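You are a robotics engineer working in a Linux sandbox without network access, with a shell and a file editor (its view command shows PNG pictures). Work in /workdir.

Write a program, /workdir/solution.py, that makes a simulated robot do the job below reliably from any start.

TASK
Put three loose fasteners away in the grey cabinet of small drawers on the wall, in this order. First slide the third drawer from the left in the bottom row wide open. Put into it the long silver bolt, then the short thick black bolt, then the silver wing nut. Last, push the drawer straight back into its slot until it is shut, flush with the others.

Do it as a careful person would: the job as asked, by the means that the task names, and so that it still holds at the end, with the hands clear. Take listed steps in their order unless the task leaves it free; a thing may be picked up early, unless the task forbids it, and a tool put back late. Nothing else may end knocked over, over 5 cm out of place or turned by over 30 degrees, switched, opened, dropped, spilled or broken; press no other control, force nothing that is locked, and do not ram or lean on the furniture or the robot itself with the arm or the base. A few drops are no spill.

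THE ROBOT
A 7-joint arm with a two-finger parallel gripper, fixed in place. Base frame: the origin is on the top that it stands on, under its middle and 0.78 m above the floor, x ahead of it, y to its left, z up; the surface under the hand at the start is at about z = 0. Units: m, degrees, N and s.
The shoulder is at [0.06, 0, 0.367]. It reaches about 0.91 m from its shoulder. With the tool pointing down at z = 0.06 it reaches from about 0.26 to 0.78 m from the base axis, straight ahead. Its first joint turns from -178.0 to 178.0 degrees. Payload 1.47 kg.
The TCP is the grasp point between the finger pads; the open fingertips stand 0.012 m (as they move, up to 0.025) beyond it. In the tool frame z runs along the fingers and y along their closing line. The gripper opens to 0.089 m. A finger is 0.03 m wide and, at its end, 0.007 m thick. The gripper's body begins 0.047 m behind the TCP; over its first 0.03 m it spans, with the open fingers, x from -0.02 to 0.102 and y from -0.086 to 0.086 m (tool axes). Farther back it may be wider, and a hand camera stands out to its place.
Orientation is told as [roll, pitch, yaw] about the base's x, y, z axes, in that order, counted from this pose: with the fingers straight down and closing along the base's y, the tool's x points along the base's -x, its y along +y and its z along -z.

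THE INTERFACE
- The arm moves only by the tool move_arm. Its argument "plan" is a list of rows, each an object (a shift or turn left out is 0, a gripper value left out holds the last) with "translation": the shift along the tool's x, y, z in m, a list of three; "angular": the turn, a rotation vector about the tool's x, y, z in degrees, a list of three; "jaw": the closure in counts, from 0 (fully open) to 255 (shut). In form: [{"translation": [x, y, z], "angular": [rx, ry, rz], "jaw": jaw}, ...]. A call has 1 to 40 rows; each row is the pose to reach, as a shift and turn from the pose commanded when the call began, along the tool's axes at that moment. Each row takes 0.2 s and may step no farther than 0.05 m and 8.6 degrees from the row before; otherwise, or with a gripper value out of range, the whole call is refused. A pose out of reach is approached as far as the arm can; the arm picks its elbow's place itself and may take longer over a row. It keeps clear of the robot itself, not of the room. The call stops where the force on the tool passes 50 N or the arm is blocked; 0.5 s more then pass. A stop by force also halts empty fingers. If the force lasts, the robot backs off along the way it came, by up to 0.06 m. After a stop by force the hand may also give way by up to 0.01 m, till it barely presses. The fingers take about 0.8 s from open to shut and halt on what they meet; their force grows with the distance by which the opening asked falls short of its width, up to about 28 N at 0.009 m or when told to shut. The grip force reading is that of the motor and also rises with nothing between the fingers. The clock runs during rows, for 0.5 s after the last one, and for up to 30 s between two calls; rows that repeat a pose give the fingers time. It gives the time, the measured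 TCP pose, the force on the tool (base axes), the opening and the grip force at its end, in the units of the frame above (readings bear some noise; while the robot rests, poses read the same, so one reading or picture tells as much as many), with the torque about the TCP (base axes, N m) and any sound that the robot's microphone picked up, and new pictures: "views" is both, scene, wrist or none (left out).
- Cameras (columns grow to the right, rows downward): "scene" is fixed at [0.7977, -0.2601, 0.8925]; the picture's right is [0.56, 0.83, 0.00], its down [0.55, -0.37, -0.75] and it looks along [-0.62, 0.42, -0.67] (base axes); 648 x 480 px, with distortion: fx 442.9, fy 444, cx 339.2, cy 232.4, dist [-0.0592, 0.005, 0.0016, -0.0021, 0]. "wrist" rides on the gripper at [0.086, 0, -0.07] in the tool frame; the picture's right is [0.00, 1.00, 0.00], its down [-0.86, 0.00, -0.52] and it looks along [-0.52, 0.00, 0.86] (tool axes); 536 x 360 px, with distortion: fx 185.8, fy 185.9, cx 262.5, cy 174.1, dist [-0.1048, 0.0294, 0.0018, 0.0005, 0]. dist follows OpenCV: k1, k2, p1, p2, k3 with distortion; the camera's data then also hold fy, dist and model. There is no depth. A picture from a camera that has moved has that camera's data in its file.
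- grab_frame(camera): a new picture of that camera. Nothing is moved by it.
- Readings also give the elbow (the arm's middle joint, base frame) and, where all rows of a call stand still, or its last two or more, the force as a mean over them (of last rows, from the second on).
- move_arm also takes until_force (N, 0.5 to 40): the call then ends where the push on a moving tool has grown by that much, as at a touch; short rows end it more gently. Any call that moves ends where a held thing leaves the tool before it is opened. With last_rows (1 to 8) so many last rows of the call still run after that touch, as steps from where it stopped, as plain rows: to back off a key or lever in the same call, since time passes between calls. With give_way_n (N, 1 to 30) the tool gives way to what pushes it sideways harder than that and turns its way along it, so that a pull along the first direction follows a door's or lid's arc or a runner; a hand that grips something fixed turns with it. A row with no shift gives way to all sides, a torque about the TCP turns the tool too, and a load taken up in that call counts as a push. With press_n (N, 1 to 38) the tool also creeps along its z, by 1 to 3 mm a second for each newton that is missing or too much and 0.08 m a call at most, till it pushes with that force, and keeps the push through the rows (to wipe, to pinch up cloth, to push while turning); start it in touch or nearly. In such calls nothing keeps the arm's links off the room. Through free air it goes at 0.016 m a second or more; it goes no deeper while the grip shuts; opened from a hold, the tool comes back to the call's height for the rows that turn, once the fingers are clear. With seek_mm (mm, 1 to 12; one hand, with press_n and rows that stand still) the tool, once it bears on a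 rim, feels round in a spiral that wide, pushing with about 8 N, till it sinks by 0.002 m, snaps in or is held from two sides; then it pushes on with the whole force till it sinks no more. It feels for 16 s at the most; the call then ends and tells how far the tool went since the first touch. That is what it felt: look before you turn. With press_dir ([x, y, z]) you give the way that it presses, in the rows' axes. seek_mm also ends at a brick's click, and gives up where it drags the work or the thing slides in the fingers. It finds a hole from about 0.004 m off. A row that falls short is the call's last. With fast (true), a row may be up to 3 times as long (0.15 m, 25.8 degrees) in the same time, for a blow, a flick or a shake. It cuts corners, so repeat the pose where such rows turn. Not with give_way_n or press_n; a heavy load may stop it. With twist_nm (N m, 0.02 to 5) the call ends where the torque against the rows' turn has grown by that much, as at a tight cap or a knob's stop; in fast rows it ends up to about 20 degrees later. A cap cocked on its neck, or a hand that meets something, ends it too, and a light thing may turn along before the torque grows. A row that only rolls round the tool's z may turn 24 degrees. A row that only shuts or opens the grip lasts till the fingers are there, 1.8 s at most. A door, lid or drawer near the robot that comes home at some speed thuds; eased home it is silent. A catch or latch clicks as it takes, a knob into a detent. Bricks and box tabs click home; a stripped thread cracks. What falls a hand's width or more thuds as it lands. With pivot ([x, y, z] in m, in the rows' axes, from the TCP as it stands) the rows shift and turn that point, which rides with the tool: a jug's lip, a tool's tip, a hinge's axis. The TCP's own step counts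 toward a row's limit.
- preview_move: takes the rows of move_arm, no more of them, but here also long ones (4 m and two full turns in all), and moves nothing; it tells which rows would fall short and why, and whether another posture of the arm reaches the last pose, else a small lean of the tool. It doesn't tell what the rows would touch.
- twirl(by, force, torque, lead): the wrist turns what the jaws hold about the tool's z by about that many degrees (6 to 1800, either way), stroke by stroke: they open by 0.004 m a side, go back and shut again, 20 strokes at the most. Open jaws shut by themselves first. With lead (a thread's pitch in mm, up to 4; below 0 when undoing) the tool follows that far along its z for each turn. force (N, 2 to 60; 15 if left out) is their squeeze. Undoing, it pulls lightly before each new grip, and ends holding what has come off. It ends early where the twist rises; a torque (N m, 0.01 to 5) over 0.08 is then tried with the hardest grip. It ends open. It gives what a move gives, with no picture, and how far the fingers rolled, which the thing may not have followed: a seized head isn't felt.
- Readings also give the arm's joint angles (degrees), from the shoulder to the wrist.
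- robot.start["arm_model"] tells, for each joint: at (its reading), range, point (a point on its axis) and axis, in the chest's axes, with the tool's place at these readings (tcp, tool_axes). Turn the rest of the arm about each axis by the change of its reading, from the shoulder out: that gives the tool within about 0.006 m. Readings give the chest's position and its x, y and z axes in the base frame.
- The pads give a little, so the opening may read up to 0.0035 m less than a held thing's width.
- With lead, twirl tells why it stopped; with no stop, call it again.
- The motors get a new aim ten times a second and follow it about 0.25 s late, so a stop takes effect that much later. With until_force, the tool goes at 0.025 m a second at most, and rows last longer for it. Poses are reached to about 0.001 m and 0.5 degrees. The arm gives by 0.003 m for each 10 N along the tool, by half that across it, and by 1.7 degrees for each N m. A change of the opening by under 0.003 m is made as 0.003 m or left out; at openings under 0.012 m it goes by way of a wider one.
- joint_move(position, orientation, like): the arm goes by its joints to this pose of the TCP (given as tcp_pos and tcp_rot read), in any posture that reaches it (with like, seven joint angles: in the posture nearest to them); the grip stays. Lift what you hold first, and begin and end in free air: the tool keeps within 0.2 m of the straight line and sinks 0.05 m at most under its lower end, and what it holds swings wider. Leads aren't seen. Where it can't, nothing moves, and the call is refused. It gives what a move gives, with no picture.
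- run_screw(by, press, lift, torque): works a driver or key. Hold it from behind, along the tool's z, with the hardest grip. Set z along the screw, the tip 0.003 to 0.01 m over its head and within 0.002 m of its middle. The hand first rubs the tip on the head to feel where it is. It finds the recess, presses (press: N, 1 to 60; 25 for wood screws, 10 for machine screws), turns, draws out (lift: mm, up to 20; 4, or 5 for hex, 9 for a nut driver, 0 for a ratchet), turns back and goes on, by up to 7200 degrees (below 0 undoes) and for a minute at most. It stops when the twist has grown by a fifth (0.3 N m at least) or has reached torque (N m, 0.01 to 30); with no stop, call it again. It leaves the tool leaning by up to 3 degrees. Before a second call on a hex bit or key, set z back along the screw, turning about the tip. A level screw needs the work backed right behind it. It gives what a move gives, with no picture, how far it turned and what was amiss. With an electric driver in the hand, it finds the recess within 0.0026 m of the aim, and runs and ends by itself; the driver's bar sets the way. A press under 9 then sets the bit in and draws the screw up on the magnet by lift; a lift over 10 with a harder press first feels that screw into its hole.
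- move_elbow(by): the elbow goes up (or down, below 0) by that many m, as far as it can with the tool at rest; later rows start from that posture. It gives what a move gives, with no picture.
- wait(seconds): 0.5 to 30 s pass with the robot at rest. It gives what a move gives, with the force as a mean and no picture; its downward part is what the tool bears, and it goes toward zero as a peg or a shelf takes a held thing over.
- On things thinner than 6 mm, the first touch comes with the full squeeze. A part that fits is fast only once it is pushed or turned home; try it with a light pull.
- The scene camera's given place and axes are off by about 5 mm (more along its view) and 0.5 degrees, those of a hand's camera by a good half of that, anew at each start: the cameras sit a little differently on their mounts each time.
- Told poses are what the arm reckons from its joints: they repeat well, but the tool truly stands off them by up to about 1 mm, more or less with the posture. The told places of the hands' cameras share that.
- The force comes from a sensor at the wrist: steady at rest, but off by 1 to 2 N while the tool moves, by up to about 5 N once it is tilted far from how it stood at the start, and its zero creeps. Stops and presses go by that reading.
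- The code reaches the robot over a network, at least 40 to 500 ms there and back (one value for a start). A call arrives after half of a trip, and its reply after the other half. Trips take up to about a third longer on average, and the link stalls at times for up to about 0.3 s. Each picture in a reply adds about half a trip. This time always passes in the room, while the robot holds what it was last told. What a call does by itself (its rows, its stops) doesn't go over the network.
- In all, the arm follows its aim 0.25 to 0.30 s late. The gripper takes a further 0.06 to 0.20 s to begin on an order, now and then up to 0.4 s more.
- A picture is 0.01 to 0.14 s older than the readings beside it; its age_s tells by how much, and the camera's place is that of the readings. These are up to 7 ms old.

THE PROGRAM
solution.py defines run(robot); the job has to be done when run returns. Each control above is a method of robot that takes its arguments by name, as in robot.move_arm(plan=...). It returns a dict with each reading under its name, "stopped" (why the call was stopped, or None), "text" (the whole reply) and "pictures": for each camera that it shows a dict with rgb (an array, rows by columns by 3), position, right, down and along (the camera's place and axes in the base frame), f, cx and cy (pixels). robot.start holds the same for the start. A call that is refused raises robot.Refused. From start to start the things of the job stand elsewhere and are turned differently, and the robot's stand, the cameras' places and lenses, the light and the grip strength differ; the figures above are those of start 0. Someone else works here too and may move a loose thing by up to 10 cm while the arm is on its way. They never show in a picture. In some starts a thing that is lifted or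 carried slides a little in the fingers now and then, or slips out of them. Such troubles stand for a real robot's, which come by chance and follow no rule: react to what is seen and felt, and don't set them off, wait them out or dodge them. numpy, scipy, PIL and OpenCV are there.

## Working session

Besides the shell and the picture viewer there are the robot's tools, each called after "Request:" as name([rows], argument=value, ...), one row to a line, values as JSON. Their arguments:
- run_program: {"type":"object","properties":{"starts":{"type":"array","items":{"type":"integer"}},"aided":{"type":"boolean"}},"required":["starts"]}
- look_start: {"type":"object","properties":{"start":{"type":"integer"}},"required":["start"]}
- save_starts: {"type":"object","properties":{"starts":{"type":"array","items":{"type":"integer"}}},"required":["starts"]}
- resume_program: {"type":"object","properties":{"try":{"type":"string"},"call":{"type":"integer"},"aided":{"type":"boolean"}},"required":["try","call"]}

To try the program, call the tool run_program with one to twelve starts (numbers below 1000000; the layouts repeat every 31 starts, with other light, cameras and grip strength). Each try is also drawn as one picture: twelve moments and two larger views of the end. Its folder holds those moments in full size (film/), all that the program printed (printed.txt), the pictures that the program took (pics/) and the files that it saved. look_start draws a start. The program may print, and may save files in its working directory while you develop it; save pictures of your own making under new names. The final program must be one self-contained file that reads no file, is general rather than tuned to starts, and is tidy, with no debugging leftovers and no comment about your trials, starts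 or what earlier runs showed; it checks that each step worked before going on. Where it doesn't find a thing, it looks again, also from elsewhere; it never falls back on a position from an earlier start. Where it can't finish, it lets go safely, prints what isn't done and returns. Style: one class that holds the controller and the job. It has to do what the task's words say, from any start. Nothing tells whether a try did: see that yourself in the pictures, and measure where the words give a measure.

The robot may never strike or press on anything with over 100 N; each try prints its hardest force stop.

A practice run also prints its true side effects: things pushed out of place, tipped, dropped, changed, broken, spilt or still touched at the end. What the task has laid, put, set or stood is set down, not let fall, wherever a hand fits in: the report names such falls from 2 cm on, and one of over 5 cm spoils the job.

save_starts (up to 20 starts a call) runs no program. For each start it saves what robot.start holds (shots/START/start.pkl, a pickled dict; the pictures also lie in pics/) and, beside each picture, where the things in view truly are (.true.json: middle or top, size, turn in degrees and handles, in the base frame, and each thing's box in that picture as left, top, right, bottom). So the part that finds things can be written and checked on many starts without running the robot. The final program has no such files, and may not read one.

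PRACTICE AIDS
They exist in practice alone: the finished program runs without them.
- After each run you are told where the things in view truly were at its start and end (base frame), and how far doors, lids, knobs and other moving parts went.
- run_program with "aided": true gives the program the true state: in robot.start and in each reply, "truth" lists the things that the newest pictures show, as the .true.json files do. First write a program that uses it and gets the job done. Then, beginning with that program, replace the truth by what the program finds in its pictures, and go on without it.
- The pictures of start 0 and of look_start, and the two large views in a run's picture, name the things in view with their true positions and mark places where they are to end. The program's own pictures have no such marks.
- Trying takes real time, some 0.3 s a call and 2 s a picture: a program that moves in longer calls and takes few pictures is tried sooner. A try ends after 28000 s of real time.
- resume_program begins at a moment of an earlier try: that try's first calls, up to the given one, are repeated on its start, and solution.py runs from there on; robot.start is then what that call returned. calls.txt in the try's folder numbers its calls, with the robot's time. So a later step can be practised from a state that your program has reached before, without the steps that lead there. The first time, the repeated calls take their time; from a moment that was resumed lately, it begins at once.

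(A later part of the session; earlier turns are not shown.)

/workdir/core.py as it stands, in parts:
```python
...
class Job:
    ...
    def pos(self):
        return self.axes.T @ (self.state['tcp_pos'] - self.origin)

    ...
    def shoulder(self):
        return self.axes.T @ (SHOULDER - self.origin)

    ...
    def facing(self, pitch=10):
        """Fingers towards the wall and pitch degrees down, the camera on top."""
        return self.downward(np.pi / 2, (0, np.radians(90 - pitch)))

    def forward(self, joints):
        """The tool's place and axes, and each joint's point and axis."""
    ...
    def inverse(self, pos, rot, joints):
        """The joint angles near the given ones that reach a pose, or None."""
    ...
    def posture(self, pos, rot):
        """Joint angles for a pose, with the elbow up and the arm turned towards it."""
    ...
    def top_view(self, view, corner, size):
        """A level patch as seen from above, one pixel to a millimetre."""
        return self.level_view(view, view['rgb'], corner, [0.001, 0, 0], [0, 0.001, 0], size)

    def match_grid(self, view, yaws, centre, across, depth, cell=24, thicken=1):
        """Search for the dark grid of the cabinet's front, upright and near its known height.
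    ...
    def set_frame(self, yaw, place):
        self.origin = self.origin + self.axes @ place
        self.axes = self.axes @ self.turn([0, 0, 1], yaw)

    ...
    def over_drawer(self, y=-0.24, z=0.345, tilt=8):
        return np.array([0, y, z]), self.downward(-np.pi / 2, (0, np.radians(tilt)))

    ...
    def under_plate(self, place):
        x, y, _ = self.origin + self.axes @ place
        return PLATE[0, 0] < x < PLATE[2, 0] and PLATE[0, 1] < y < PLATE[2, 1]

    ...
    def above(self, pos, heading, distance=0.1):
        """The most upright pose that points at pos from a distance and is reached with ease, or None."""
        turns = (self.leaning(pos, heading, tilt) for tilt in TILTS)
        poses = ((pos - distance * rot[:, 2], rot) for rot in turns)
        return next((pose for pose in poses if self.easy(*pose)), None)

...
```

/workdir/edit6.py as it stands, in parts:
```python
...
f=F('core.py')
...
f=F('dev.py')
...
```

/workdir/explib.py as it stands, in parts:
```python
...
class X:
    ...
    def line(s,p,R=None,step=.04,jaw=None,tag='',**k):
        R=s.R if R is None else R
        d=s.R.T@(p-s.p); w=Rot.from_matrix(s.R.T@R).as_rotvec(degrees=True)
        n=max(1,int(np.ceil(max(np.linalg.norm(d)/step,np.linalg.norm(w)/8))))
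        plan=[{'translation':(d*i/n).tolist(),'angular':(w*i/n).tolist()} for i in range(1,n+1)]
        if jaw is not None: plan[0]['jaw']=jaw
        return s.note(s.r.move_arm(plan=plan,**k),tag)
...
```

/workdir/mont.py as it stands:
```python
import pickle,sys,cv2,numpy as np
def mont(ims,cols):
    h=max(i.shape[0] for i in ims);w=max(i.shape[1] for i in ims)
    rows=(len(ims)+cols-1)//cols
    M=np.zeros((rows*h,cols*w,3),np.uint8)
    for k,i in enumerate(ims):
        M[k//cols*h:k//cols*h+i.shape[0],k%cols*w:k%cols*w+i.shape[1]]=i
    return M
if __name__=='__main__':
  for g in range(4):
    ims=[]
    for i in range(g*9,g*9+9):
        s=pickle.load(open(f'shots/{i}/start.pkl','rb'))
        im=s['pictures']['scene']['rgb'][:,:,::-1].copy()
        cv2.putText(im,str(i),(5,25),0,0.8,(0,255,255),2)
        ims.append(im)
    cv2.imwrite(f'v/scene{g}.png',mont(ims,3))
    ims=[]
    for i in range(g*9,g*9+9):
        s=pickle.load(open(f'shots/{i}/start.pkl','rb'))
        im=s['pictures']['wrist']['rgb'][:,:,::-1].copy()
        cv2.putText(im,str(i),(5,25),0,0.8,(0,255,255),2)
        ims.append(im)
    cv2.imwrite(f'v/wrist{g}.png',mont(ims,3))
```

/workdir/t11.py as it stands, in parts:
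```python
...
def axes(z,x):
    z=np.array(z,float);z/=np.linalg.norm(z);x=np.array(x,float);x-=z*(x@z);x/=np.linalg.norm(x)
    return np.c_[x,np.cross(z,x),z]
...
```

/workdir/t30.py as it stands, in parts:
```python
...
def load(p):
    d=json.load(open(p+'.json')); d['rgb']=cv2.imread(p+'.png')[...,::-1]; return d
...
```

View /workdir/runs/022_start90/pics/005_wrist.png

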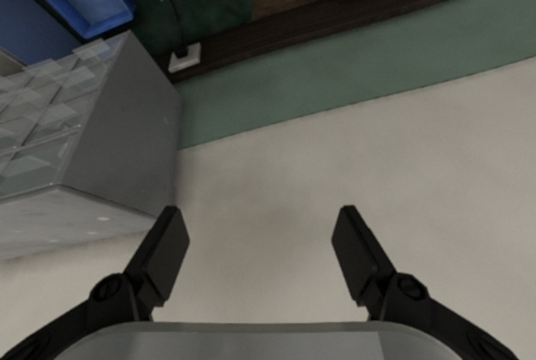

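View /workdir/runs/022_start90/pics/002_scene.png

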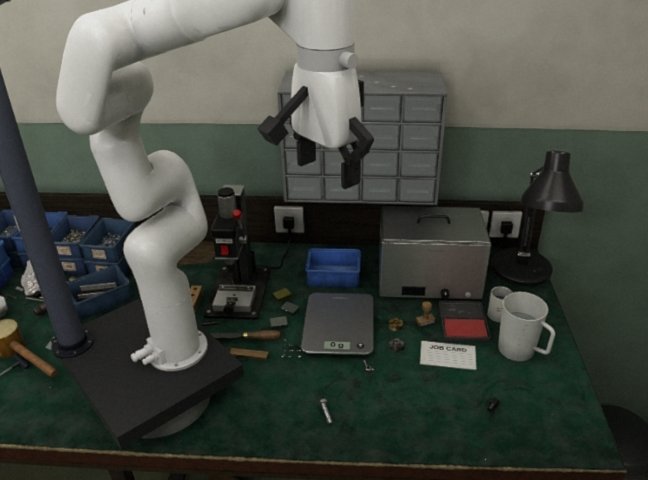

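```bash
cd /workdir && cat > t31.py <<'EOF'
import pickle,json,cv2,numpy as np,core,itertools
np.set_printoptions(suppress=True,linewidth=200,precision=3)
def job(s):
    class R: start=pickle.load(open(f'shots/{s}/start.pkl','rb'))
    j=core.Job(R())
    t=json.load(open(f'shots/{s}/pics/000_scene.true.json'))
    t=t if isinstance(t,list) else t['things']
    d=[o for o in t if o['name'].endswith('cabinet drawer')]
    o=[o for o in d if o['name'].startswith('bottom third')]
    if not o: return None
    o=o[0]; ax=-np.array(o['axis']); yaw=np.arctan2(ax[1],ax[0])-np.pi/2
    place=np.array(o['handles'][0])*[1,1,0]+0.02*ax
    j.set_frame(yaw,place); j.things=t
    return j
# hand points: fingers (open), body, camera
H=[]
for lo,hi in (([-.016,-.056,-.05],[.016,.056,.02]),([-.04,-.086,-.2],[.04,.086,-.047]),([-.02,-.03,-.13],[.11,.03,-.047])):
    H+=list(itertools.product(*[np.linspace(a,b,4) for a,b in zip(lo,hi)]))
H=np.array(H)
BOX={'cab':([-.255,-.025,.2],[.158,.2,.525]),'wall':([-2,.155,-1],[2,1,2]),'drill':([-.43,-.27,0],[-.29,-.03,.34]),'lamp':([.25,-.15,0],[.5,.1,.42])}
def clear(j,a,b):
    out={k:1 for k in BOX}
    for u in np.linspace(0,1,41):
        p,r,pts,_=j.forward(a+(b-a)*u)
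        P=p+H@r.T
        for k,(lo,hi) in BOX.items():
            out[k]=min(out[k],np.linalg.norm(P-np.clip(P,lo,hi),axis=1).min())
    return out
def fmt(c): return ' '.join('%s %3.0f'%(k,v*1e3) for k,v in c.items())
if __name__=='__main__':
  for s in [90]+list(range(31)):
    j=job(s)
    if j is None: print(s,'none'); continue
    o=j.origin; az=np.degrees(np.arctan2(o[1],o[0]-.06))
    F=j.posture(np.array([0,-.18,.36]),j.facing(15))
    look=lambda a: np.radians([a,-28,0,113,0,63,-165])
    print(s,'sh',j.shoulder[:2],'az %4.0f F0 %4.0f'%(az,np.degrees(F[0])),'|',fmt(clear(j,look(az),F)),'| 45:',fmt(clear(j,look(45),F)),'| sweep',fmt(clear(j,look(-90),look(100))))
EOF
python3 t31.py
```

```text
90 sh [-0.426 -0.446] az    1 F0  -26 | cab  42 wall 214 drill 160 lamp 177 | 45: cab   0 wall  98 drill  58 lamp 177 | sweep cab  42 wall 124 drill 216 lamp 310
0 sh [-0.258 -0.488] az   62 F0   36 | cab  24 wall 198 drill 192 lamp 174 | 45: cab  77 wall 257 drill 204 lamp 162 | sweep cab  46 wall 166 drill 216 lamp 214
1 sh [-0.426 -0.496] az    4 F0  -20 | cab  60 wall 240 drill 150 lamp 177 | 45: cab   0 wall 138 drill  57 lamp 177 | sweep cab  66 wall 174 drill 215 lamp 328
2 sh [-0.358 -0.488] az   54 F0   28 | cab  47 wall 223 drill 169 lamp 176 | 45: cab  74 wall 254 drill 181 lamp 176 | sweep cab  52 wall 166 drill 215 lamp 275
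3 sh [-0.208 -0.538] az   69 F0   50 | cab  40 wall 220 drill 191 lamp 176 | 45: cab  81 wall 261 drill 204 lamp 158 | sweep cab  72 wall 216 drill 222 lamp 208
4 sh [-0.426 -0.496] az    4 F0  -20 | cab  60 wall 240 drill 150 lamp 177 | 45: cab   0 wall 138 drill  57 lamp 177 | sweep cab  66 wall 174 drill 216 lamp 329
5 sh [-0.458 -0.538] az   50 F0   28 | cab  73 wall 253 drill 135 lamp 176 | 45: cab  85 wall 265 drill 147 lamp 176 | sweep cab  97 wall 216 drill 216 lamp 371
6 sh [-0.476 -0.581] az   96 F0   76 | cab  84 wall 264 drill 128 lamp 177 | 45: cab 132 wall 312 drill 204 lamp 177 | sweep cab 152 wall 313 drill 231 lamp 404
7 sh [-0.376 -0.446] az    5 F0  -23 | cab  29 wall 198 drill 172 lamp 176 | 45: cab   0 wall 108 drill  75 lamp 176 | sweep cab  34 wall 124 drill 216 lamp 274
8 sh [-0.408 -0.538] az   53 F0   31 | cab  69 wall 249 drill 147 lamp 176 | 45: cab  88 wall 268 drill 165 lamp 176 | sweep cab  86 wall 216 drill 216 lamp 332
9 sh [-0.459 -0.488] az   47 F0   22 | cab  61 wall 241 drill 143 lamp 176 | 45: cab  66 wall 246 drill 147 lamp 176 | sweep cab  70 wall 166 drill 216 lamp 351
10 sh [-0.426 -0.496] az    4 F0  -20 | cab  60 wall 240 drill 150 lamp 177 | 45: cab   0 wall 138 drill  57 lamp 177 | sweep cab  66 wall 174 drill 216 lamp 329
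11 sh [-0.359 -0.488] az   54 F0   28 | cab  47 wall 224 drill 169 lamp 176 | 45: cab  74 wall 254 drill 181 lamp 176 | sweep cab  52 wall 166 drill 216 lamp 276
12 sh [-0.458 -0.538] az   50 F0   28 | cab  73 wall 253 drill 135 lamp 176 | 45: cab  85 wall 265 drill 147 lamp 176 | sweep cab  97 wall 216 drill 216 lamp 370
13 sh [-0.426 -0.496] az    4 F0  -20 | cab  60 wall 240 drill 150 lamp 177 | 45: cab   0 wall 138 drill  56 lamp 177 | sweep cab  66 wall 174 drill 215 lamp 328
14 sh [-0.476 -0.496] az    1 F0  -23 | cab  64 wall 244 drill 138 lamp 176 | 45: cab   0 wall 127 drill  49 lamp 176 | sweep cab  76 wall 174 drill 216 lamp 368
15 sh [-0.359 -0.538] az   56 F0   35 | cab  65 wall 245 drill 159 lamp 177 | 45: cab  89 wall 269 drill 179 lamp 177 | sweep cab  78 wall 216 drill 216 lamp 298
16 sh [-0.426 -0.496] az    4 F0  -20 | cab  60 wall 240 drill 150 lamp 177 | 45: cab   0 wall 138 drill  57 lamp 177 | sweep cab  66 wall 174 drill 216 lamp 329
17 sh [-0.358 -0.538] az   56 F0   35 | cab  65 wall 245 drill 159 lamp 177 | 45: cab  89 wall 269 drill 179 lamp 177 | sweep cab  78 wall 216 drill 215 lamp 297
18 sh [-0.276 -0.446] az   13 F0  -17 | cab   5 wall 167 drill 196 lamp 171 | 45: cab   0 wall 124 drill 136 lamp 176 | sweep cab  31 wall 124 drill 216 lamp 210
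19 sh [-0.376 -0.446] az    5 F0  -23 | cab  29 wall 198 drill 172 lamp 176 | 45: cab   0 wall 107 drill  75 lamp 176 | sweep cab  34 wall 124 drill 216 lamp 274
20 sh [-0.308 -0.538] az   60 F0   39 | cab  58 wall 238 drill 171 lamp 176 | 45: cab  89 wall 269 drill 194 lamp 176 | sweep cab  74 wall 216 drill 215 lamp 263
21 sh [-0.375 -0.496] az    8 F0  -17 | cab  54 wall 233 drill 164 lamp 177 | 45: cab   0 wall 148 drill  68 lamp 177 | sweep cab  57 wall 174 drill 216 lamp 291
22 sh [-0.459 -0.488] az   47 F0   22 | cab  61 wall 241 drill 143 lamp 176 | 45: cab  66 wall 246 drill 147 lamp 176 | sweep cab  70 wall 166 drill 216 lamp 351
23 sh [-0.408 -0.538] az   53 F0   31 | cab  69 wall 249 drill 147 lamp 176 | 45: cab  88 wall 268 drill 165 lamp 176 | sweep cab  86 wall 216 drill 216 lamp 332
24 sh [-0.369 -0.478] az  -38 F0  -64 | cab  44 wall 219 drill 168 lamp 176 | 45: cab   0 wall 113 drill  18 lamp 176 | sweep cab  49 wall 156 drill 216 lamp 280
25 sh [-0.276 -0.446] az   13 F0  -17 | cab   5 wall 167 drill 196 lamp 171 | 45: cab   0 wall 124 drill 136 lamp 176 | sweep cab  31 wall 124 drill 216 lamp 210
26 sh [-0.376 -0.446] az    5 F0  -23 | cab  30 wall 199 drill 172 lamp 176 | 45: cab   0 wall 108 drill  75 lamp 176 | sweep cab  34 wall 124 drill 216 lamp 274
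27 sh [-0.458 -0.488] az   47 F0   22 | cab  61 wall 241 drill 143 lamp 176 | 45: cab  66 wall 246 drill 148 lamp 176 | sweep cab  70 wall 166 drill 216 lamp 350
28 sh [-0.426 -0.446] az    1 F0  -26 | cab  42 wall 214 drill 160 lamp 177 | 45: cab   0 wall  98 drill  58 lamp 177 | sweep cab  41 wall 124 drill 216 lamp 310
29 sh [-0.326 -0.496] az   12 F0  -13 | cab  44 wall 221 drill 175 lamp 176 | 45: cab   0 wall 157 drill  89 lamp 176 | sweep cab  52 wall 174 drill 216 lamp 257
30 sh [-0.408 -0.488] az   50 F0   25 | cab  56 wall 236 drill 157 lamp 177 | 45: cab  71 wall 251 drill 165 lamp 177 | sweep cab  60 wall 166 drill 215 lamp 312
```

```bash
cd /workdir && cat > t32.py <<'EOF'
from t31 import *
look=lambda a: np.radians([a,-28,0,113,0,63,-165])
seen=set()
for s in range(31):
    j=job(s)
    key=tuple(np.round(j.shoulder[:2],2))
    if key in seen: continue
    seen.add(key)
    o=j.origin; az=np.degrees(np.arctan2(o[1],o[0]-.06))
    out=[]
    for y in (-.18,):
        F=j.posture(np.array([0,y,.36]),j.facing(15)); F0=np.degrees(F[0])
        for a in (az,az-10,F0,F0-10,F0-20):
            c=clear(j,look(a),F); out.append('%3.0f/%3.0f'%(c['cab']*1e3,c['lamp']*1e3))
    print(s,key,np.degrees(F).round(0),*out)
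print(j.forward(look(0))[:2], j.model_points, j.model_axes)
EOF
python3 t32.py
```

```text
0 (np.float64(-0.26), np.float64(-0.49)) [  36.  -27.  -13.  160.   92.   58. -132.]  24/174  55/168  96/154 115/146 127/142
1 (np.float64(-0.43), np.float64(-0.5)) [ -20.    5.  -12.  128.   89.   71. -132.]  60/177  88/177 119/177 131/177 132/177
2 (np.float64(-0.36), np.float64(-0.49)) [  28.   -7.  -13.  142.   89.   67. -133.]  47/176  78/176 113/176 127/173 132/173
3 (np.float64(-0.21), np.float64(-0.54)) [  50.  -31.   -8.  162.  107.   46. -134.]  40/176  57/170  74/163  90/152 105/143
5 (np.float64(-0.46), np.float64(-0.54)) [  28.   13.  -10.  120.   92.   68. -130.]  73/176  98/176 122/176 131/176 132/176
6 (np.float64(-0.48), np.float64(-0.58)) [  76.   18.   -9.  112.   94.   65. -128.]  84/177 107/177 125/177 132/177 132/177
7 (np.float64(-0.38), np.float64(-0.45)) [ -23.   -5.  -14.  140.   84.   73. -133.]  29/176  73/176 118/176 130/176 132/176
8 (np.float64(-0.41), np.float64(-0.54)) [  31.    5.  -10.  129.   94.   66. -132.]  69/176  93/176 117/176 129/176 132/176
9 (np.float64(-0.46), np.float64(-0.49)) [  22.   11.  -11.  122.   88.   73. -130.]  61/176  90/176 122/176 132/176 132/176
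14 (np.float64(-0.48), np.float64(-0.5)) [ -23.   14.  -11.  118.   88.   73. -129.]  64/176  93/176 123/176 132/176 132/176
15 (np.float64(-0.36), np.float64(-0.54)) [  35.   -3.  -11.  139.   96.   62. -134.]  65/177  86/177 110/177 125/177 131/175
18 (np.float64(-0.28), np.float64(-0.45)) [ -17.  -26.  -16.  159.   83.   65. -131.]   5/171  42/164 112/146 127/143 132/143
20 (np.float64(-0.31), np.float64(-0.54)) [  39.  -12.  -11.  147.   98.   58. -134.]  58/176  79/176 101/174 117/167 128/162
21 (np.float64(-0.38), np.float64(-0.5)) [ -17.   -3.  -12.  138.   90.   68. -133.]  54/177  81/177 114/177 128/177 131/177
24 (np.float64(-0.37), np.float64(-0.48)) [ -64.   -5.  -13.  140.   88.   69. -133.]  44/176  77/176 115/176 128/175 132/176
28 (np.float64(-0.43), np.float64(-0.45)) [ -26.    4.  -13.  130.   84.   76. -132.]  42/177  79/177 121/177 131/177 131/177
29 (np.float64(-0.33), np.float64(-0.5)) [ -13.  -12.  -13.  147.   91.   64. -134.]  44/176  74/176 107/171 123/165 131/163
30 (np.float64(-0.41), np.float64(-0.49)) [  25.    2.  -12.  132.   88.   71. -132.]  56/177  84/177 118/177 130/177 131/177
(array([ 0.03 , -0.488,  0.588]), array([[-0.819,  0.22 ,  0.53 ],
       [ 0.259,  0.966, -0.   ],
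       [-0.512,  0.137, -0.848]])) [[ 0.06   0.     0.367]
 [ 0.06   0.     0.367]
 [-0.001  0.072  0.645]
 [ 0.043  0.047  0.66 ]
 [ 0.305 -0.085  0.853]
 [ 0.305 -0.085  0.853]
 [ 0.372 -0.122  0.756]] [[ 0.     0.     1.   ]
 [ 0.759  0.651  0.   ]
 [-0.209  0.243  0.947]
 [ 0.509  0.854 -0.107]
 [ 0.823 -0.447  0.351]
 [ 0.478  0.878 -0.002]
 [ 0.    -0.002 -1.   ]]
```

```bash
cd /workdir && cat > t33.py <<'EOF'
from t31 import *
import t31
look=lambda a: np.radians([a,-28,0,113,0,63,-165])
# start posture -> look postures
worst={}
for s in list(range(36))+[90]:
    try: j=job(s)
    except Exception as e: continue
    if j is None: continue
    q=j.joints
    if j.pos[2]<.6: q=j.inverse(j.pos+[0,0,.6-j.pos[2]],j.rot,q)
    for a in (-90,-60,-35,-10,20,45,70,100):
        c=clear(j,q,look(a))
        for k,v in c.items():
            if v<worst.get(k,(9,))[0]: worst[k]=(round(v,3),s,a)
print('start->look',worst)
t31.BOX['drawer']=([-.047,-.15,.22],[.047,0,.295])
t31.BOX['mug']=([.28,-.33,0],[.45,-.15,.15])
seen=set(); W={}
for s in range(31):
    j=job(s)
    key=tuple(np.round(j.shoulder[:2],2))
    if key in seen: continue
    seen.add(key)
    P={'face':j.posture(np.array([0,-.2,.36]),j.facing(25)),'over':j.posture(*j.over_drawer())}
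    for n,L in (('S',core.SURVEYS),('O',core.OVERVIEWS)):
        for i,(x,y,h) in enumerate(L):
            p=j.above(np.array([x,y,0]),-np.pi/2,h)
            if p: P[n+str(i)]=j.posture(*p)
    for x in (-.25,-.1,.1,.3,.45):
        for y in (-.6,-.35):
            for h in (0,90,180,270):
                if j.under_plate(np.array([x,y,0])): continue
                p=j.above(np.array([x,y,0.02]),np.radians(h),.125)
                if p: P['H%g,%g,%d'%(x,y,h)]=j.posture(*p)
    pairs=[('face','over')]+[(a,b) for a in P for b in P if a<b and a!='face' and b!='face' and not(a[0]==b[0]=='H') and not (a[0]=='H' and b=='over')]
    for a,b in pairs:
        c=clear(j,P[a],P[b])
        kind=(a if a[0]!='H' else 'H',b)
        for k,v in c.items():
            if v<W.setdefault(kind,{}).get(k,(9,))[0]: W[kind][k]=(v,s,a)
for kind,c in W.items(): print(kind,*['%s %.0f(%s %s)'%(k,v[0]*1e3,v[1],v[2]) for k,v in c.items() if v[0]<.05])
EOF
time python3 t33.py
```

```text
start->look {'cab': (np.float64(0.028), 25, 45), 'wall': (np.float64(0.07), 25, 100), 'drill': (np.float64(0.203), 13, 45), 'lamp': (np.float64(0.198), 25, 70)}
('face', 'over') drawer 35(14 face)
('S0', 'over')
('S0', 'S1')
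('S0', 'S2')
('S1', 'over')
('S1', 'S2')
('S2', 'over')
('O0', 'over')
('O0', 'S0')
('O0', 'S1')
('O0', 'S2')
('O0', 'O1')
('O0', 'O2')
('O1', 'over')
('O1', 'S0')
('O1', 'S1')
('O1', 'S2')
('O1', 'O2')
('O2', 'over')
('O2', 'S0')
('O2', 'S1')
('O2', 'S2')
('H', 'S0') drill 0(1 H-0.25,-0.35,180) drawer 10(18 H-0.25,-0.35,180) mug 0(0 H0.3,-0.35,0)
('H', 'S1') drill 0(1 H-0.25,-0.35,180) drawer 0(18 H-0.25,-0.35,0) mug 0(0 H0.3,-0.35,0)
('H', 'S2') drill 0(1 H-0.25,-0.35,180) mug 0(0 H0.3,-0.35,0)
('H', 'O0') drill 0(1 H-0.25,-0.35,180) lamp 0(3 H0.45,-0.35,180) drawer 28(18 H-0.25,-0.35,180) mug 0(0 H0.3,-0.35,0)
('H', 'O1') drill 0(1 H-0.25,-0.35,180) lamp 45(3 H0.45,-0.35,180) drawer 0(18 H-0.25,-0.35,0) mug 0(0 H0.3,-0.35,0)
('H', 'O2') drill 0(1 H-0.25,-0.35,180) drawer 10(18 H-0.25,-0.35,180) mug 0(0 H0.3,-0.35,0)
real	0m38.420s
user	0m38.497s
sys	0m0.084s
```

```bash
cd /workdir && cat > t34.py <<'EOF'
from t31 import *
from mont import mont
A={}
for s in list(range(36))+[90]:
    try: j=job(s)
    except Exception: continue
    for o in j.things:
        if 'drawer' in o['name']: continue
        p=o.get('centre') or o.get('top') or o.get('middle')
        A.setdefault(o['name'],[]).append(j.axes.T@(np.array(p)-j.origin))
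for k,v in A.items(): v=np.array(v); print(k,len(v),v.min(0),v.max(0))
ims=[]
for run in ('017_start62','017_start75','022_start97'):
    s=int(run.split('start')[1])%31; j=job(s)
    import glob
    J=sorted(glob.glob(f'runs/{run}/pics/*_wrist.json'))
    def load(p):
        d=json.load(open(p)); d['rgb']=cv2.imread(p[:-4]+'png')[...,::-1]; return d
    j.robot.grab_frame=lambda camera:{'pictures':{camera:pic}}
    for p in J[3:5]:
        pic=load(p); v=j.look(); print(run,p[-14:],v['place'])
        top=np.nan_to_num(j.top_view(v,np.array([-.5,-.66,0]),(1100,600)))
        top=np.ascontiguousarray((top.clip(0,170)*1.5).astype(np.uint8)[::-1,:,::-1])
        for x in range(0,1100,100): cv2.line(top,(x,0),(x,599),(0,255,255),1); cv2.putText(top,str(x-500),(x+2,590),0,.5,(0,255,255),1)
        for y in range(-600,-60,100): r=599-(y+660); cv2.line(top,(0,r),(1099,r),(0,255,255),1); cv2.putText(top,str(y),(2,r-2),0,.5,(0,255,255),1)
        ims.append(cv2.resize(top,None,fx=.7,fy=.7,interpolation=cv2.INTER_AREA))
cv2.imwrite('v/a.png',mont(ims,2))
EOF
python3 t34.py
```

```text
bolt 37 [-0.215 -0.613  0.009] [ 0.183 -0.406  0.009]
black bolt 37 [-0.119 -0.61   0.008] [ 0.333 -0.382  0.008]
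wing nut 36 [-0.019 -0.62   0.01 ] [ 0.383 -0.388  0.01 ]
bath lid 1 [ 0.142 -0.046  0.196] [ 0.142 -0.046  0.196]
drill lever 17 [-0.324 -0.203  0.263] [-0.322 -0.202  0.263]
drill switch 6 [-0.369 -0.2    0.192] [-0.368 -0.199  0.192]
drill chuck 1 [-0.368 -0.168  0.117] [-0.368 -0.168  0.117]
017_start62 027_wrist.json [ 0.001 -0.182  0.402]
017_start62 032_wrist.json [-0.057 -0.411  0.319]
017_start75 027_wrist.json [ 0.001 -0.182  0.401]
017_start75 032_wrist.json [-0.059 -0.411  0.318]
022_start97 027_wrist.json [ 0.    -0.182  0.401]
022_start97 032_wrist.json [-0.059 -0.412  0.318]
```

View /workdir/v/a.png

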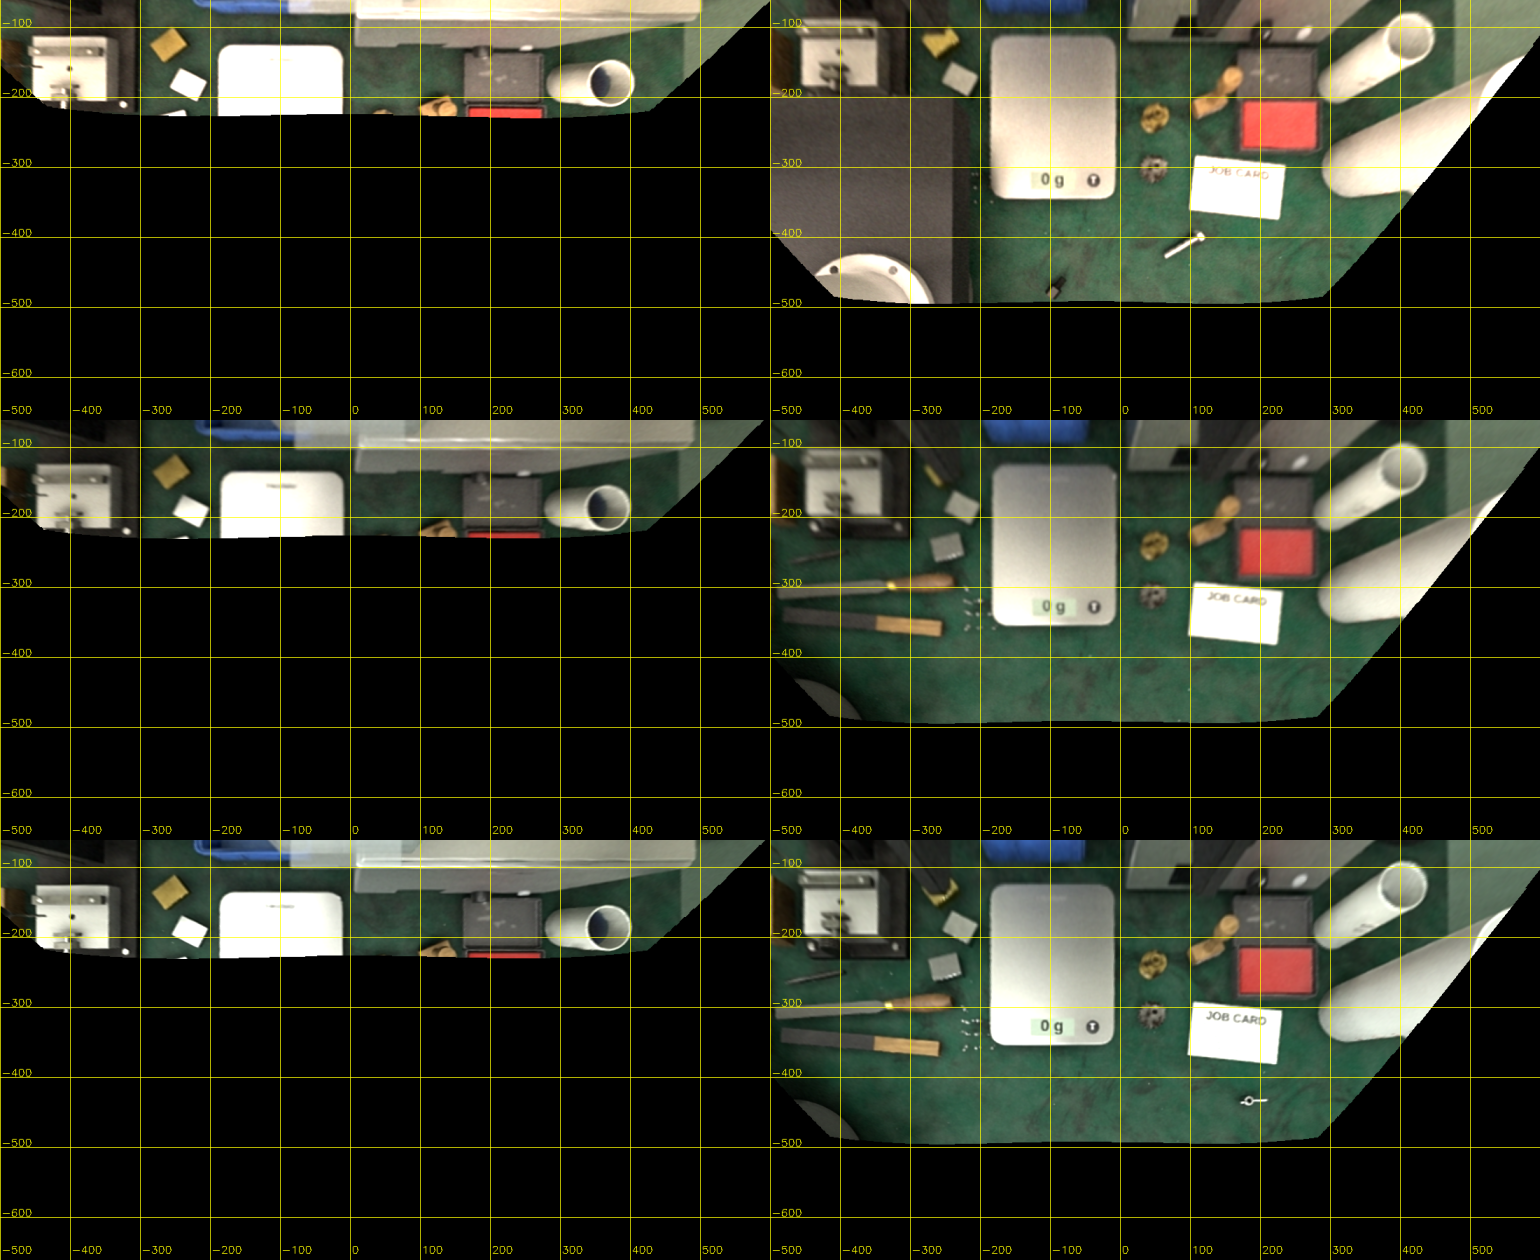

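```bash
cd /workdir && nproc && cat > t35.py <<'EOF'
import os; os.environ['OMP_NUM_THREADS']='1'; os.environ['OPENBLAS_NUM_THREADS']='1'
from t31 import *
import glob,multiprocessing as mp
cv2.setNumThreads(1)
def load(p):
    d=json.load(open(p)); d['rgb']=cv2.imread(p[:-4]+'png')[...,::-1]; return d
def work(run):
    s=int(run.split('start')[1])%31; t=job(s); o=t.origin
    j=core.Job(t.robot); out=[]
    for p in sorted(glob.glob(run+'/pics/*.json')):
        n=os.path.basename(p)[:-5]
        if n=='000_scene': continue
        pic=load(p)
        if 'wrist' in n and pic['position'][2]<.53: break
        j.robot.grab_frame=lambda camera:{'pictures':{camera:pic}}
        sc,y,pl=j.match_grid(j.look(n[4:]),np.radians(np.arange(-180,180,3)),core.SHOULDER,(-.6,.7),(.3,.8))
        out.append('%s %.2f/%.0f'%(n[1:5],sc,1e3*np.linalg.norm(pl-o)))
    return run[5:]+' L%d az %.0f: '%(s,np.degrees(np.arctan2(o[1],o[0]-.06)))+'  '.join(out)
if __name__=='__main__':
    runs=sorted(glob.glob('runs/017_*')+glob.glob('runs/022_*')+glob.glob('runs/01[0-6]_*'))
    print(len(runs))
    with mp.Pool(os.cpu_count()) as P:
        for r in P.imap(work,runs): print(r,flush=True)
EOF
timeout 570 python3 t35.py
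```

```text
2
56
010_start25 L25 az 13: 00_w 0.21/3
011_start18 L18 az 13: 00_w 0.09/98  02_s 0.25/13  05_w 0.32/7  06_s 0.22/12
011_start21 L21 az 8: 00_w 0.15/189  02_s 0.20/4  05_w 0.45/7  06_s 0.21/4
011_start25 L25 az 13: 00_w 0.21/3  02_s 0.42/14  05_w 0.27/8  06_s 0.53/15
011_start30 L30 az 50: 00_w 0.08/131  02_s 0.46/18  05_w 0.40/12  06_s 0.45/101
012_start10 L10 az 4: 00_w 0.12/190  02_s 0.38/4  05_w 0.36/5  06_s 0.35/4
012_start11 L11 az 54: 00_w 0.10/968  02_s 0.53/11  05_w 0.39/7  06_s 0.52/11
012_start12 L12 az 50: 00_w 0.24/8  02_s 0.37/2  05_w 0.42/8  06_s 0.51/5
012_start2 L2 az 54: 00_w 0.21/7  02_s 0.46/14  05_w 0.51/7  06_s 0.45/14
012_start25 L25 az 13: 00_w 0.21/3  02_s 0.42/14  05_w 0.28/8  06_s 0.53/14
012_start4 L4 az 4: 00_w 0.03/735  02_s 0.48/9  05_w 0.35/2  06_s 0.45/9
012_start5 L5 az 50: 00_w 0.09/27  02_s 0.47/19  05_w 0.42/9  06_s 0.46/19
012_start7 L7 az 5: 00_w 0.26/6  02_s 0.37/30  05_w 0.40/9  06_s 0.49/30
012_start8 L8 az 53: 00_w 0.32/2  02_s 0.54/35  04_w 0.43/8  06_s 0.57/35
012_start9 L9 az 47: 00_w 0.34/6  02_s 0.54/14  05_w 0.29/4  06_s 0.48/10
013_start13 L13 az 4: 00_w 0.06/5  02_s 0.34/13  05_w 0.37/5  06_s 0.47/13
013_start14 L14 az 1: 00_w 0.04/290  02_s 0.44/16  05_w 0.33/2  06_s 0.37/16
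013_start15 L15 az 56: 00_w 0.09/1188  02_s 0.45/5  05_w 0.51/9  06_s 0.53/5
014_start16 L16 az 4: 00_w 0.08/294  02_s 0.46/18  05_w 0.39/2  06_s 0.41/18
014_start17 L17 az 56: 00_w 0.35/8  02_s 0.54/25  04_w 0.52/8  05_s 0.51/25
014_start18 L18 az 13: 00_w 0.09/98  02_s 0.25/13  05_w 0.31/6  06_s 0.23/12
014_start19 L19 az 5: 00_w 0.28/2  02_s 0.57/35  05_w 0.40/2  06_s 0.52/35
014_start23 L23 az 53: 00_w 0.10/188  02_s 0.41/21  05_w 0.47/8  06_s 0.45/21
014_start24 L24 az -38: 00_w 0.26/12  02_s 0.30/17  05_w 0.41/9  06_s 0.30/17
014_start25 L25 az 13: 00_w 0.21/3  02_s 0.42/14  05_w 0.28/8  06_s 0.53/14
014_start30 L30 az 50: 00_w 0.08/131  02_s 0.46/18  05_w 0.38/12  06_s 0.45/101
015_start26 L26 az 5: 00_w 0.20/100  02_s 0.46/25  05_w 0.37/7  06_s 0.58/31
015_start28 L28 az 1: 00_w 0.24/8  02_s 0.51/53  05_w 0.29/12  06_s 0.43/60
015_start29 L29 az 12: 00_w 0.16/96  02_s 0.29/18  05_w 0.51/4  06_s 0.25/18
015_start31 L0 az 62: 00_w 0.37/9  02_s 0.30/13  05_w 0.50/9  06_s 0.44/13
015_start32 L1 az 4: 00_w 0.18/8  02_s 0.30/35  05_w 0.38/8  06_s 0.21/35
015_start33 L2 az 54: 00_w 0.30/6  02_s 0.57/4  05_w 0.49/7  06_s 0.53/4
016_start26 L26 az 5: 00_w 0.20/100  02_s 0.46/25  05_w 0.39/7  06_s 0.58/31
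016_start3 L3 az 69: 00_w 0.11/27  02_s 0.36/35  05_w 0.54/5  06_s 0.48/38
016_start33 L2 az 54: 00_w 0.30/6  02_s 0.57/4  05_w 0.49/7  06_s 0.53/4
016_start6 L6 az 96: 00_w 0.02/476  02_s 0.37/33  05_w 0.18/16  06_s 0.32/33
017_start62 L0 az 62: 00_w 0.08/1125  02_s 0.18/26  05_w 0.45/3  06_s 0.17/9
017_start63 L1 az 4: 00_w 0.14/93  02_s 0.34/26  05_w 0.35/4  06_s 0.30/26
017_start65 L3 az 69: 00_w 0.06/267  02_s 0.39/19  05_w 0.52/6  06_s 0.29/19
017_start68 L6 az 96: 00_w 0.03/464  02_s 0.47/6  05_w 0.52/4  06_s 0.50/10
017_start75 L13 az 4: 00_w 0.08/96  02_s 0.28/29  05_w 0.38/9  06_s 0.28/29
017_start76 L14 az 1: 00_w 0.16/11  02_s 0.43/14  05_w 0.39/11  06_s 0.39/14
017_start77 L15 az 56: 00_w 0.24/8  02_s 0.57/19  04_w 0.44/8  06_s 0.53/12
017_start82 L20 az 60: 00_w 0.07/1004  02_s 0.37/11  05_w 0.46/6  06_s 0.34/11
017_start83 L21 az 8: 00_w 0.19/100  02_s 0.21/14  05_w 0.48/8  06_s 0.21/14
017_start84 L22 az 47: 00_w 0.37/0  02_s 0.45/24  05_w 0.35/4  06_s 0.33/24
022_start109 L16 az 4: 00_w 0.08/293  02_s 0.23/27  05_w 0.40/2  06_s 0.38/96
022_start80 L18 az 13: 00_w 0.19/4  02_s 0.20/37  05_w 0.34/5  06_s 0.36/16
022_start86 L24 az -38: 00_w 0.41/2  02_s 0.33/36  05_w 0.41/96  06_s 0.50/32
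022_start87 L25 az 13: 00_w 0.38/1  02_s 0.49/20  05_w 0.32/6  06_s 0.55/26
022_start88 L26 az 5: 00_w 0.20/200  02_s 0.17/16  05_w 0.37/9  06_s 0.21/12
022_start89 L27 az 47: 00_w 0.35/3  02_s 0.36/95  05_w 0.52/13  06_s 0.35/13
022_start90 L28 az 1: 00_w 0.12/197  02_s 0.09/9  05_w 0.02/1196  06_s 0.45/9
022_start91 L29 az 12: 00_w 0.20/103  02_s 0.19/39  05_w 0.43/15  06_s 0.17/89
022_start92 L30 az 50: 00_w 0.35/6  02_s 0.42/15  05_w 0.33/12  06_s 0.35/13
022_start97 L4 az 4: 00_w 0.18/94  02_s 0.52/2  05_w 0.47/2  06_s 0.45/2
```

```bash
cd /workdir && cmp core.py solution.py && cat > t36.py <<'EOF'
from t31 import *
look=lambda a: np.r_[a,np.radians([-28,0,113,0,63,-165])]
seen=set()
for s in range(31):
    j=job(s)
    key=tuple(float(v) for v in np.round(j.shoulder[:2],2))
    if key in seen: continue
    seen.add(key)
    out=[]
    G=j.posture(np.array([0,-.18,.36]),j.facing(15))
    for x,y in ((-.194,0),(-.097,0),(0,0),(0,.05),(0,-.05),(.097,0),(.194,0)):
        F=j.posture(np.array([x,-.18+y,.36]),j.facing(15))
        if F is None: out.append('      none      '); continue
        c=clear(j,look(F[0]-.17),F); d=clear(j,F,G)
        out.append('e%3.0f c%3.0f/%3.0f/%3.0f'%(np.degrees(F[3]),c['cab']*1e3,min(c['lamp'],c['drill'])*1e3,min(d.values())*1e3))
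    print('%2d'%s,key,' | '.join(out))
print(np.degrees(j.limits))
EOF
python3 t36.py
```

```text
 0 (-0.26, -0.49)       none       | e176 c 79/107/107 | e160 c114/146/132 | e155 c 55/150/ 82 | e163 c178/159/132 | e143 c126/ 93/ 93 | e124 c132/  7/  7
 1 (-0.43, -0.5) e164 c106/ 10/ 10 | e147 c123/107/107 | e128 c131/177/132 | e125 c 80/165/ 82 | e130 c181/200/132 | e107 c132/ 93/ 93 | e 81 c132/  7/  7
 2 (-0.36, -0.49) e176 c 81/ 10/ 10 | e160 c115/107/107 | e142 c127/173/132 | e139 c 74/164/ 81 | e144 c180/199/132 | e123 c131/ 93/ 93 | e101 c132/  7/  7
 3 (-0.21, -0.54) e172 c 43/ 10/ 10 | e172 c 47/107/107 | e162 c 89/153/132 | e155 c 40/156/ 82 | e169 c151/161/132 | e148 c116/ 83/ 93 | e131 c132/  7/  7
 5 (-0.46, -0.54) e154 c107/ 10/ 10 | e138 c125/107/107 | e120 c131/176/132 | e116 c 81/165/ 82 | e122 c181/196/132 | e 97 c132/ 94/ 94 | e 67 c132/  7/  7
 6 (-0.48, -0.58) e147 c110/ 10/ 10 | e131 c126/107/107 | e112 c132/177/132 | e107 c 82/165/ 82 | e116 c182/193/132 | e 89 c132/ 94/ 94 | e 54 c132/  7/  6
 7 (-0.38, -0.45) e178 c124/ 10/ 10 | e159 c127/107/107 | e140 c130/176/132 | e138 c 78/164/ 81 | e140 c181/200/132 | e120 c132/ 93/ 93 | e 97 c132/  7/  7
 8 (-0.41, -0.54) e162 c 92/ 10/ 10 | e147 c117/107/107 | e129 c129/176/132 | e125 c 79/165/ 82 | e132 c180/200/132 | e109 c132/ 93/ 93 | e 85 c132/  7/  7
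 9 (-0.46, -0.49) e159 c116/ 10/ 10 | e141 c127/107/107 | e122 c131/176/132 | e119 c 81/165/ 82 | e123 c182/197/132 | e100 c132/ 93/ 93 | e 70 c132/  7/  7
14 (-0.48, -0.5) e155 c117/ 10/ 10 | e138 c128/107/107 | e118 c132/176/132 | e115 c 82/165/ 82 | e120 c182/194/132 | e 95 c132/ 94/ 94 | e 63 c132/  7/  7
15 (-0.36, -0.54) e168 c 72/ 10/ 10 | e155 c106/107/107 | e139 c124/177/131 | e134 c 74/165/ 82 | e142 c177/200/131 | e120 c131/ 93/ 93 | e 98 c132/  7/  7
18 (-0.28, -0.45)       none       | e178 c123/107/107 | e159 c127/143/132 | e156 c 66/141/ 82 | e160 c181/167/132 | e141 c130/ 93/ 93 | e121 c132/  7/  7
20 (-0.31, -0.54) e172 c 48/ 10/ 10 | e162 c 91/107/107 | e147 c117/167/132 | e142 c 66/163/ 82 | e151 c172/185/132 | e130 c129/ 93/ 93 | e110 c132/  7/  7
21 (-0.38, -0.5) e172 c 87/ 10/ 10 | e156 c116/107/107 | e138 c128/177/131 | e135 c 76/165/ 81 | e140 c180/200/131 | e119 c132/ 93/ 93 | e 96 c132/  7/  7
24 (-0.37, -0.48) e175 c 93/ 10/ 10 | e158 c119/107/107 | e140 c128/175/132 | e138 c 76/165/ 81 | e142 c180/200/132 | e121 c132/ 93/ 93 | e 98 c132/  7/  7
28 (-0.43, -0.45) e168 c125/ 10/ 10 | e149 c128/107/107 | e130 c131/177/131 | e129 c 80/165/ 82 | e130 c182/200/131 | e109 c132/ 93/ 93 | e 83 c132/  7/  7
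29 (-0.33, -0.5)       none       | e164 c105/107/107 | e147 c123/165/132 | e144 c 69/160/ 82 | e150 c178/188/132 | e129 c130/ 93/ 93 | e108 c132/  7/  7
30 (-0.41, -0.49) e168 c104/ 10/ 10 | e151 c122/107/107 | e132 c130/177/131 | e129 c 79/165/ 82 | e134 c181/200/131 | e112 c132/ 93/ 93 | e 87 c132/  7/  7
[[-175.  175.]
 [-116.  118.]
 [-175.  175.]
 [  -3.  181.]
 [-175.  175.]
 [ -95.  178.]
 [-175.  175.]]
```

```bash
cd /workdir && cat > t37.py <<'EOF'
import glob,json,numpy as np,pickle
for s in (0,31,1,32,2,33,4,35,28,90,6,24):
    d=pickle.load(open(f'shots/{s}/start.pkl','rb')); print(s,d['joint angles'],d['tcp_pos'])
for run in sorted(glob.glob('runs/01[1-7]_*')+glob.glob('runs/022_*')):
    J=sorted(glob.glob(run+'/pics/*_wrist.json'))
    a,b=[np.array(json.load(open(p))['position']) for p in J[:2]]
    az=lambda p:np.degrees(np.arctan2(p[1],p[0]-.06))
    C=[l.split()[-1][0] for l in open(run+'/calls.txt')][:7]
    if abs(b[2]-.603)>.01 or abs(az(a)-az(b))>80 or ''.join(C)!='mgjggjg': print(run,round(az(a)),round(az(b)),b,''.join(C))
EOF
python3 t37.py
```

```text
0 [46.0, -15.6, 6.0, 88.5, 1.7, 107.0, -127.8] [0.268, 0.2862, 0.5909]
31 [39.5, -9.2, 5.7, 85.1, 0.9, 104.0, -134.6] [0.3336, 0.2849, 0.5758]
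1 [-28.8, -19.9, -16.4, 105.9, -5.5, 93.3, 135.4] [0.2961, -0.2832, 0.5093]
32 [-88.0, -48.4, 42.8, 92.8, 36.4, 121.0, 144.3] [0.39, 0.0352, 0.5736]
2 [16.9, 4.1, 16.5, 80.6, -1.2, 95.4, -146.7] [0.4672, 0.2579, 0.5187]
33 [38.7, -11.6, 6.0, 99.7, 1.2, 91.9, -135.3] [0.3452, 0.2925, 0.5061]
4 [99.3, -20.5, -56.5, 88.4, -17.4, 102.6, -139.4] [0.4296, 0.1717, 0.5523]
35 [-100.6, -53.0, 43.2, 102.6, 37.7, 116.2, 127.4] [0.3882, -0.0528, 0.5315]
28 [-43.4, -19.0, 10.1, 91.9, 3.5, 106.8, 147.2] [0.3557, -0.1641, 0.5872]
90 [-68.0, -12.3, 1.4, 83.4, 0.3, 108.8, 113.5] [0.2071, -0.333, 0.6022]
6 [103.0, 2.4, 11.9, 89.0, -0.5, 88.6, -64.9] [-0.1419, 0.4407, 0.4798]
24 [-100.8, -3.4, 1.3, 87.7, 0.0, 95.6, 80.5] [-0.013, -0.4386, 0.5276]
runs/011_start21 -84 12 [0.3838 0.0693 0.6026] mgjggjg
runs/011_start30 -28 55 [0.2514 0.2715 0.6026] mgjggjg
runs/012_start10 -76 8 [0.3877 0.0486 0.6022] mgjggjg
runs/012_start5 -25 55 [0.2493 0.271  0.6022] mgjggjg
runs/014_start30 -28 55 [0.2512 0.2711 0.6026] mgjggjg
runs/015_start26 -77 10 [0.3863 0.0552 0.6024] mgjggjg
runs/015_start29 -82 16 [0.3787 0.0907 0.6021] mgjggjg
runs/016_start26 -77 10 [0.3863 0.056  0.6025] mgjggjg
runs/022_start80 -83 13 [0.3834 0.0767 0.6022] mgjggjg
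runs/022_start88 -83 7 [0.3885 0.0411 0.6019] mgjggjg
runs/022_start90 -80 49 [0.278  0.2506 0.6027] mgjggjm
runs/022_start91 -77 12 [0.3835 0.0681 0.6023] mgjggjg
```

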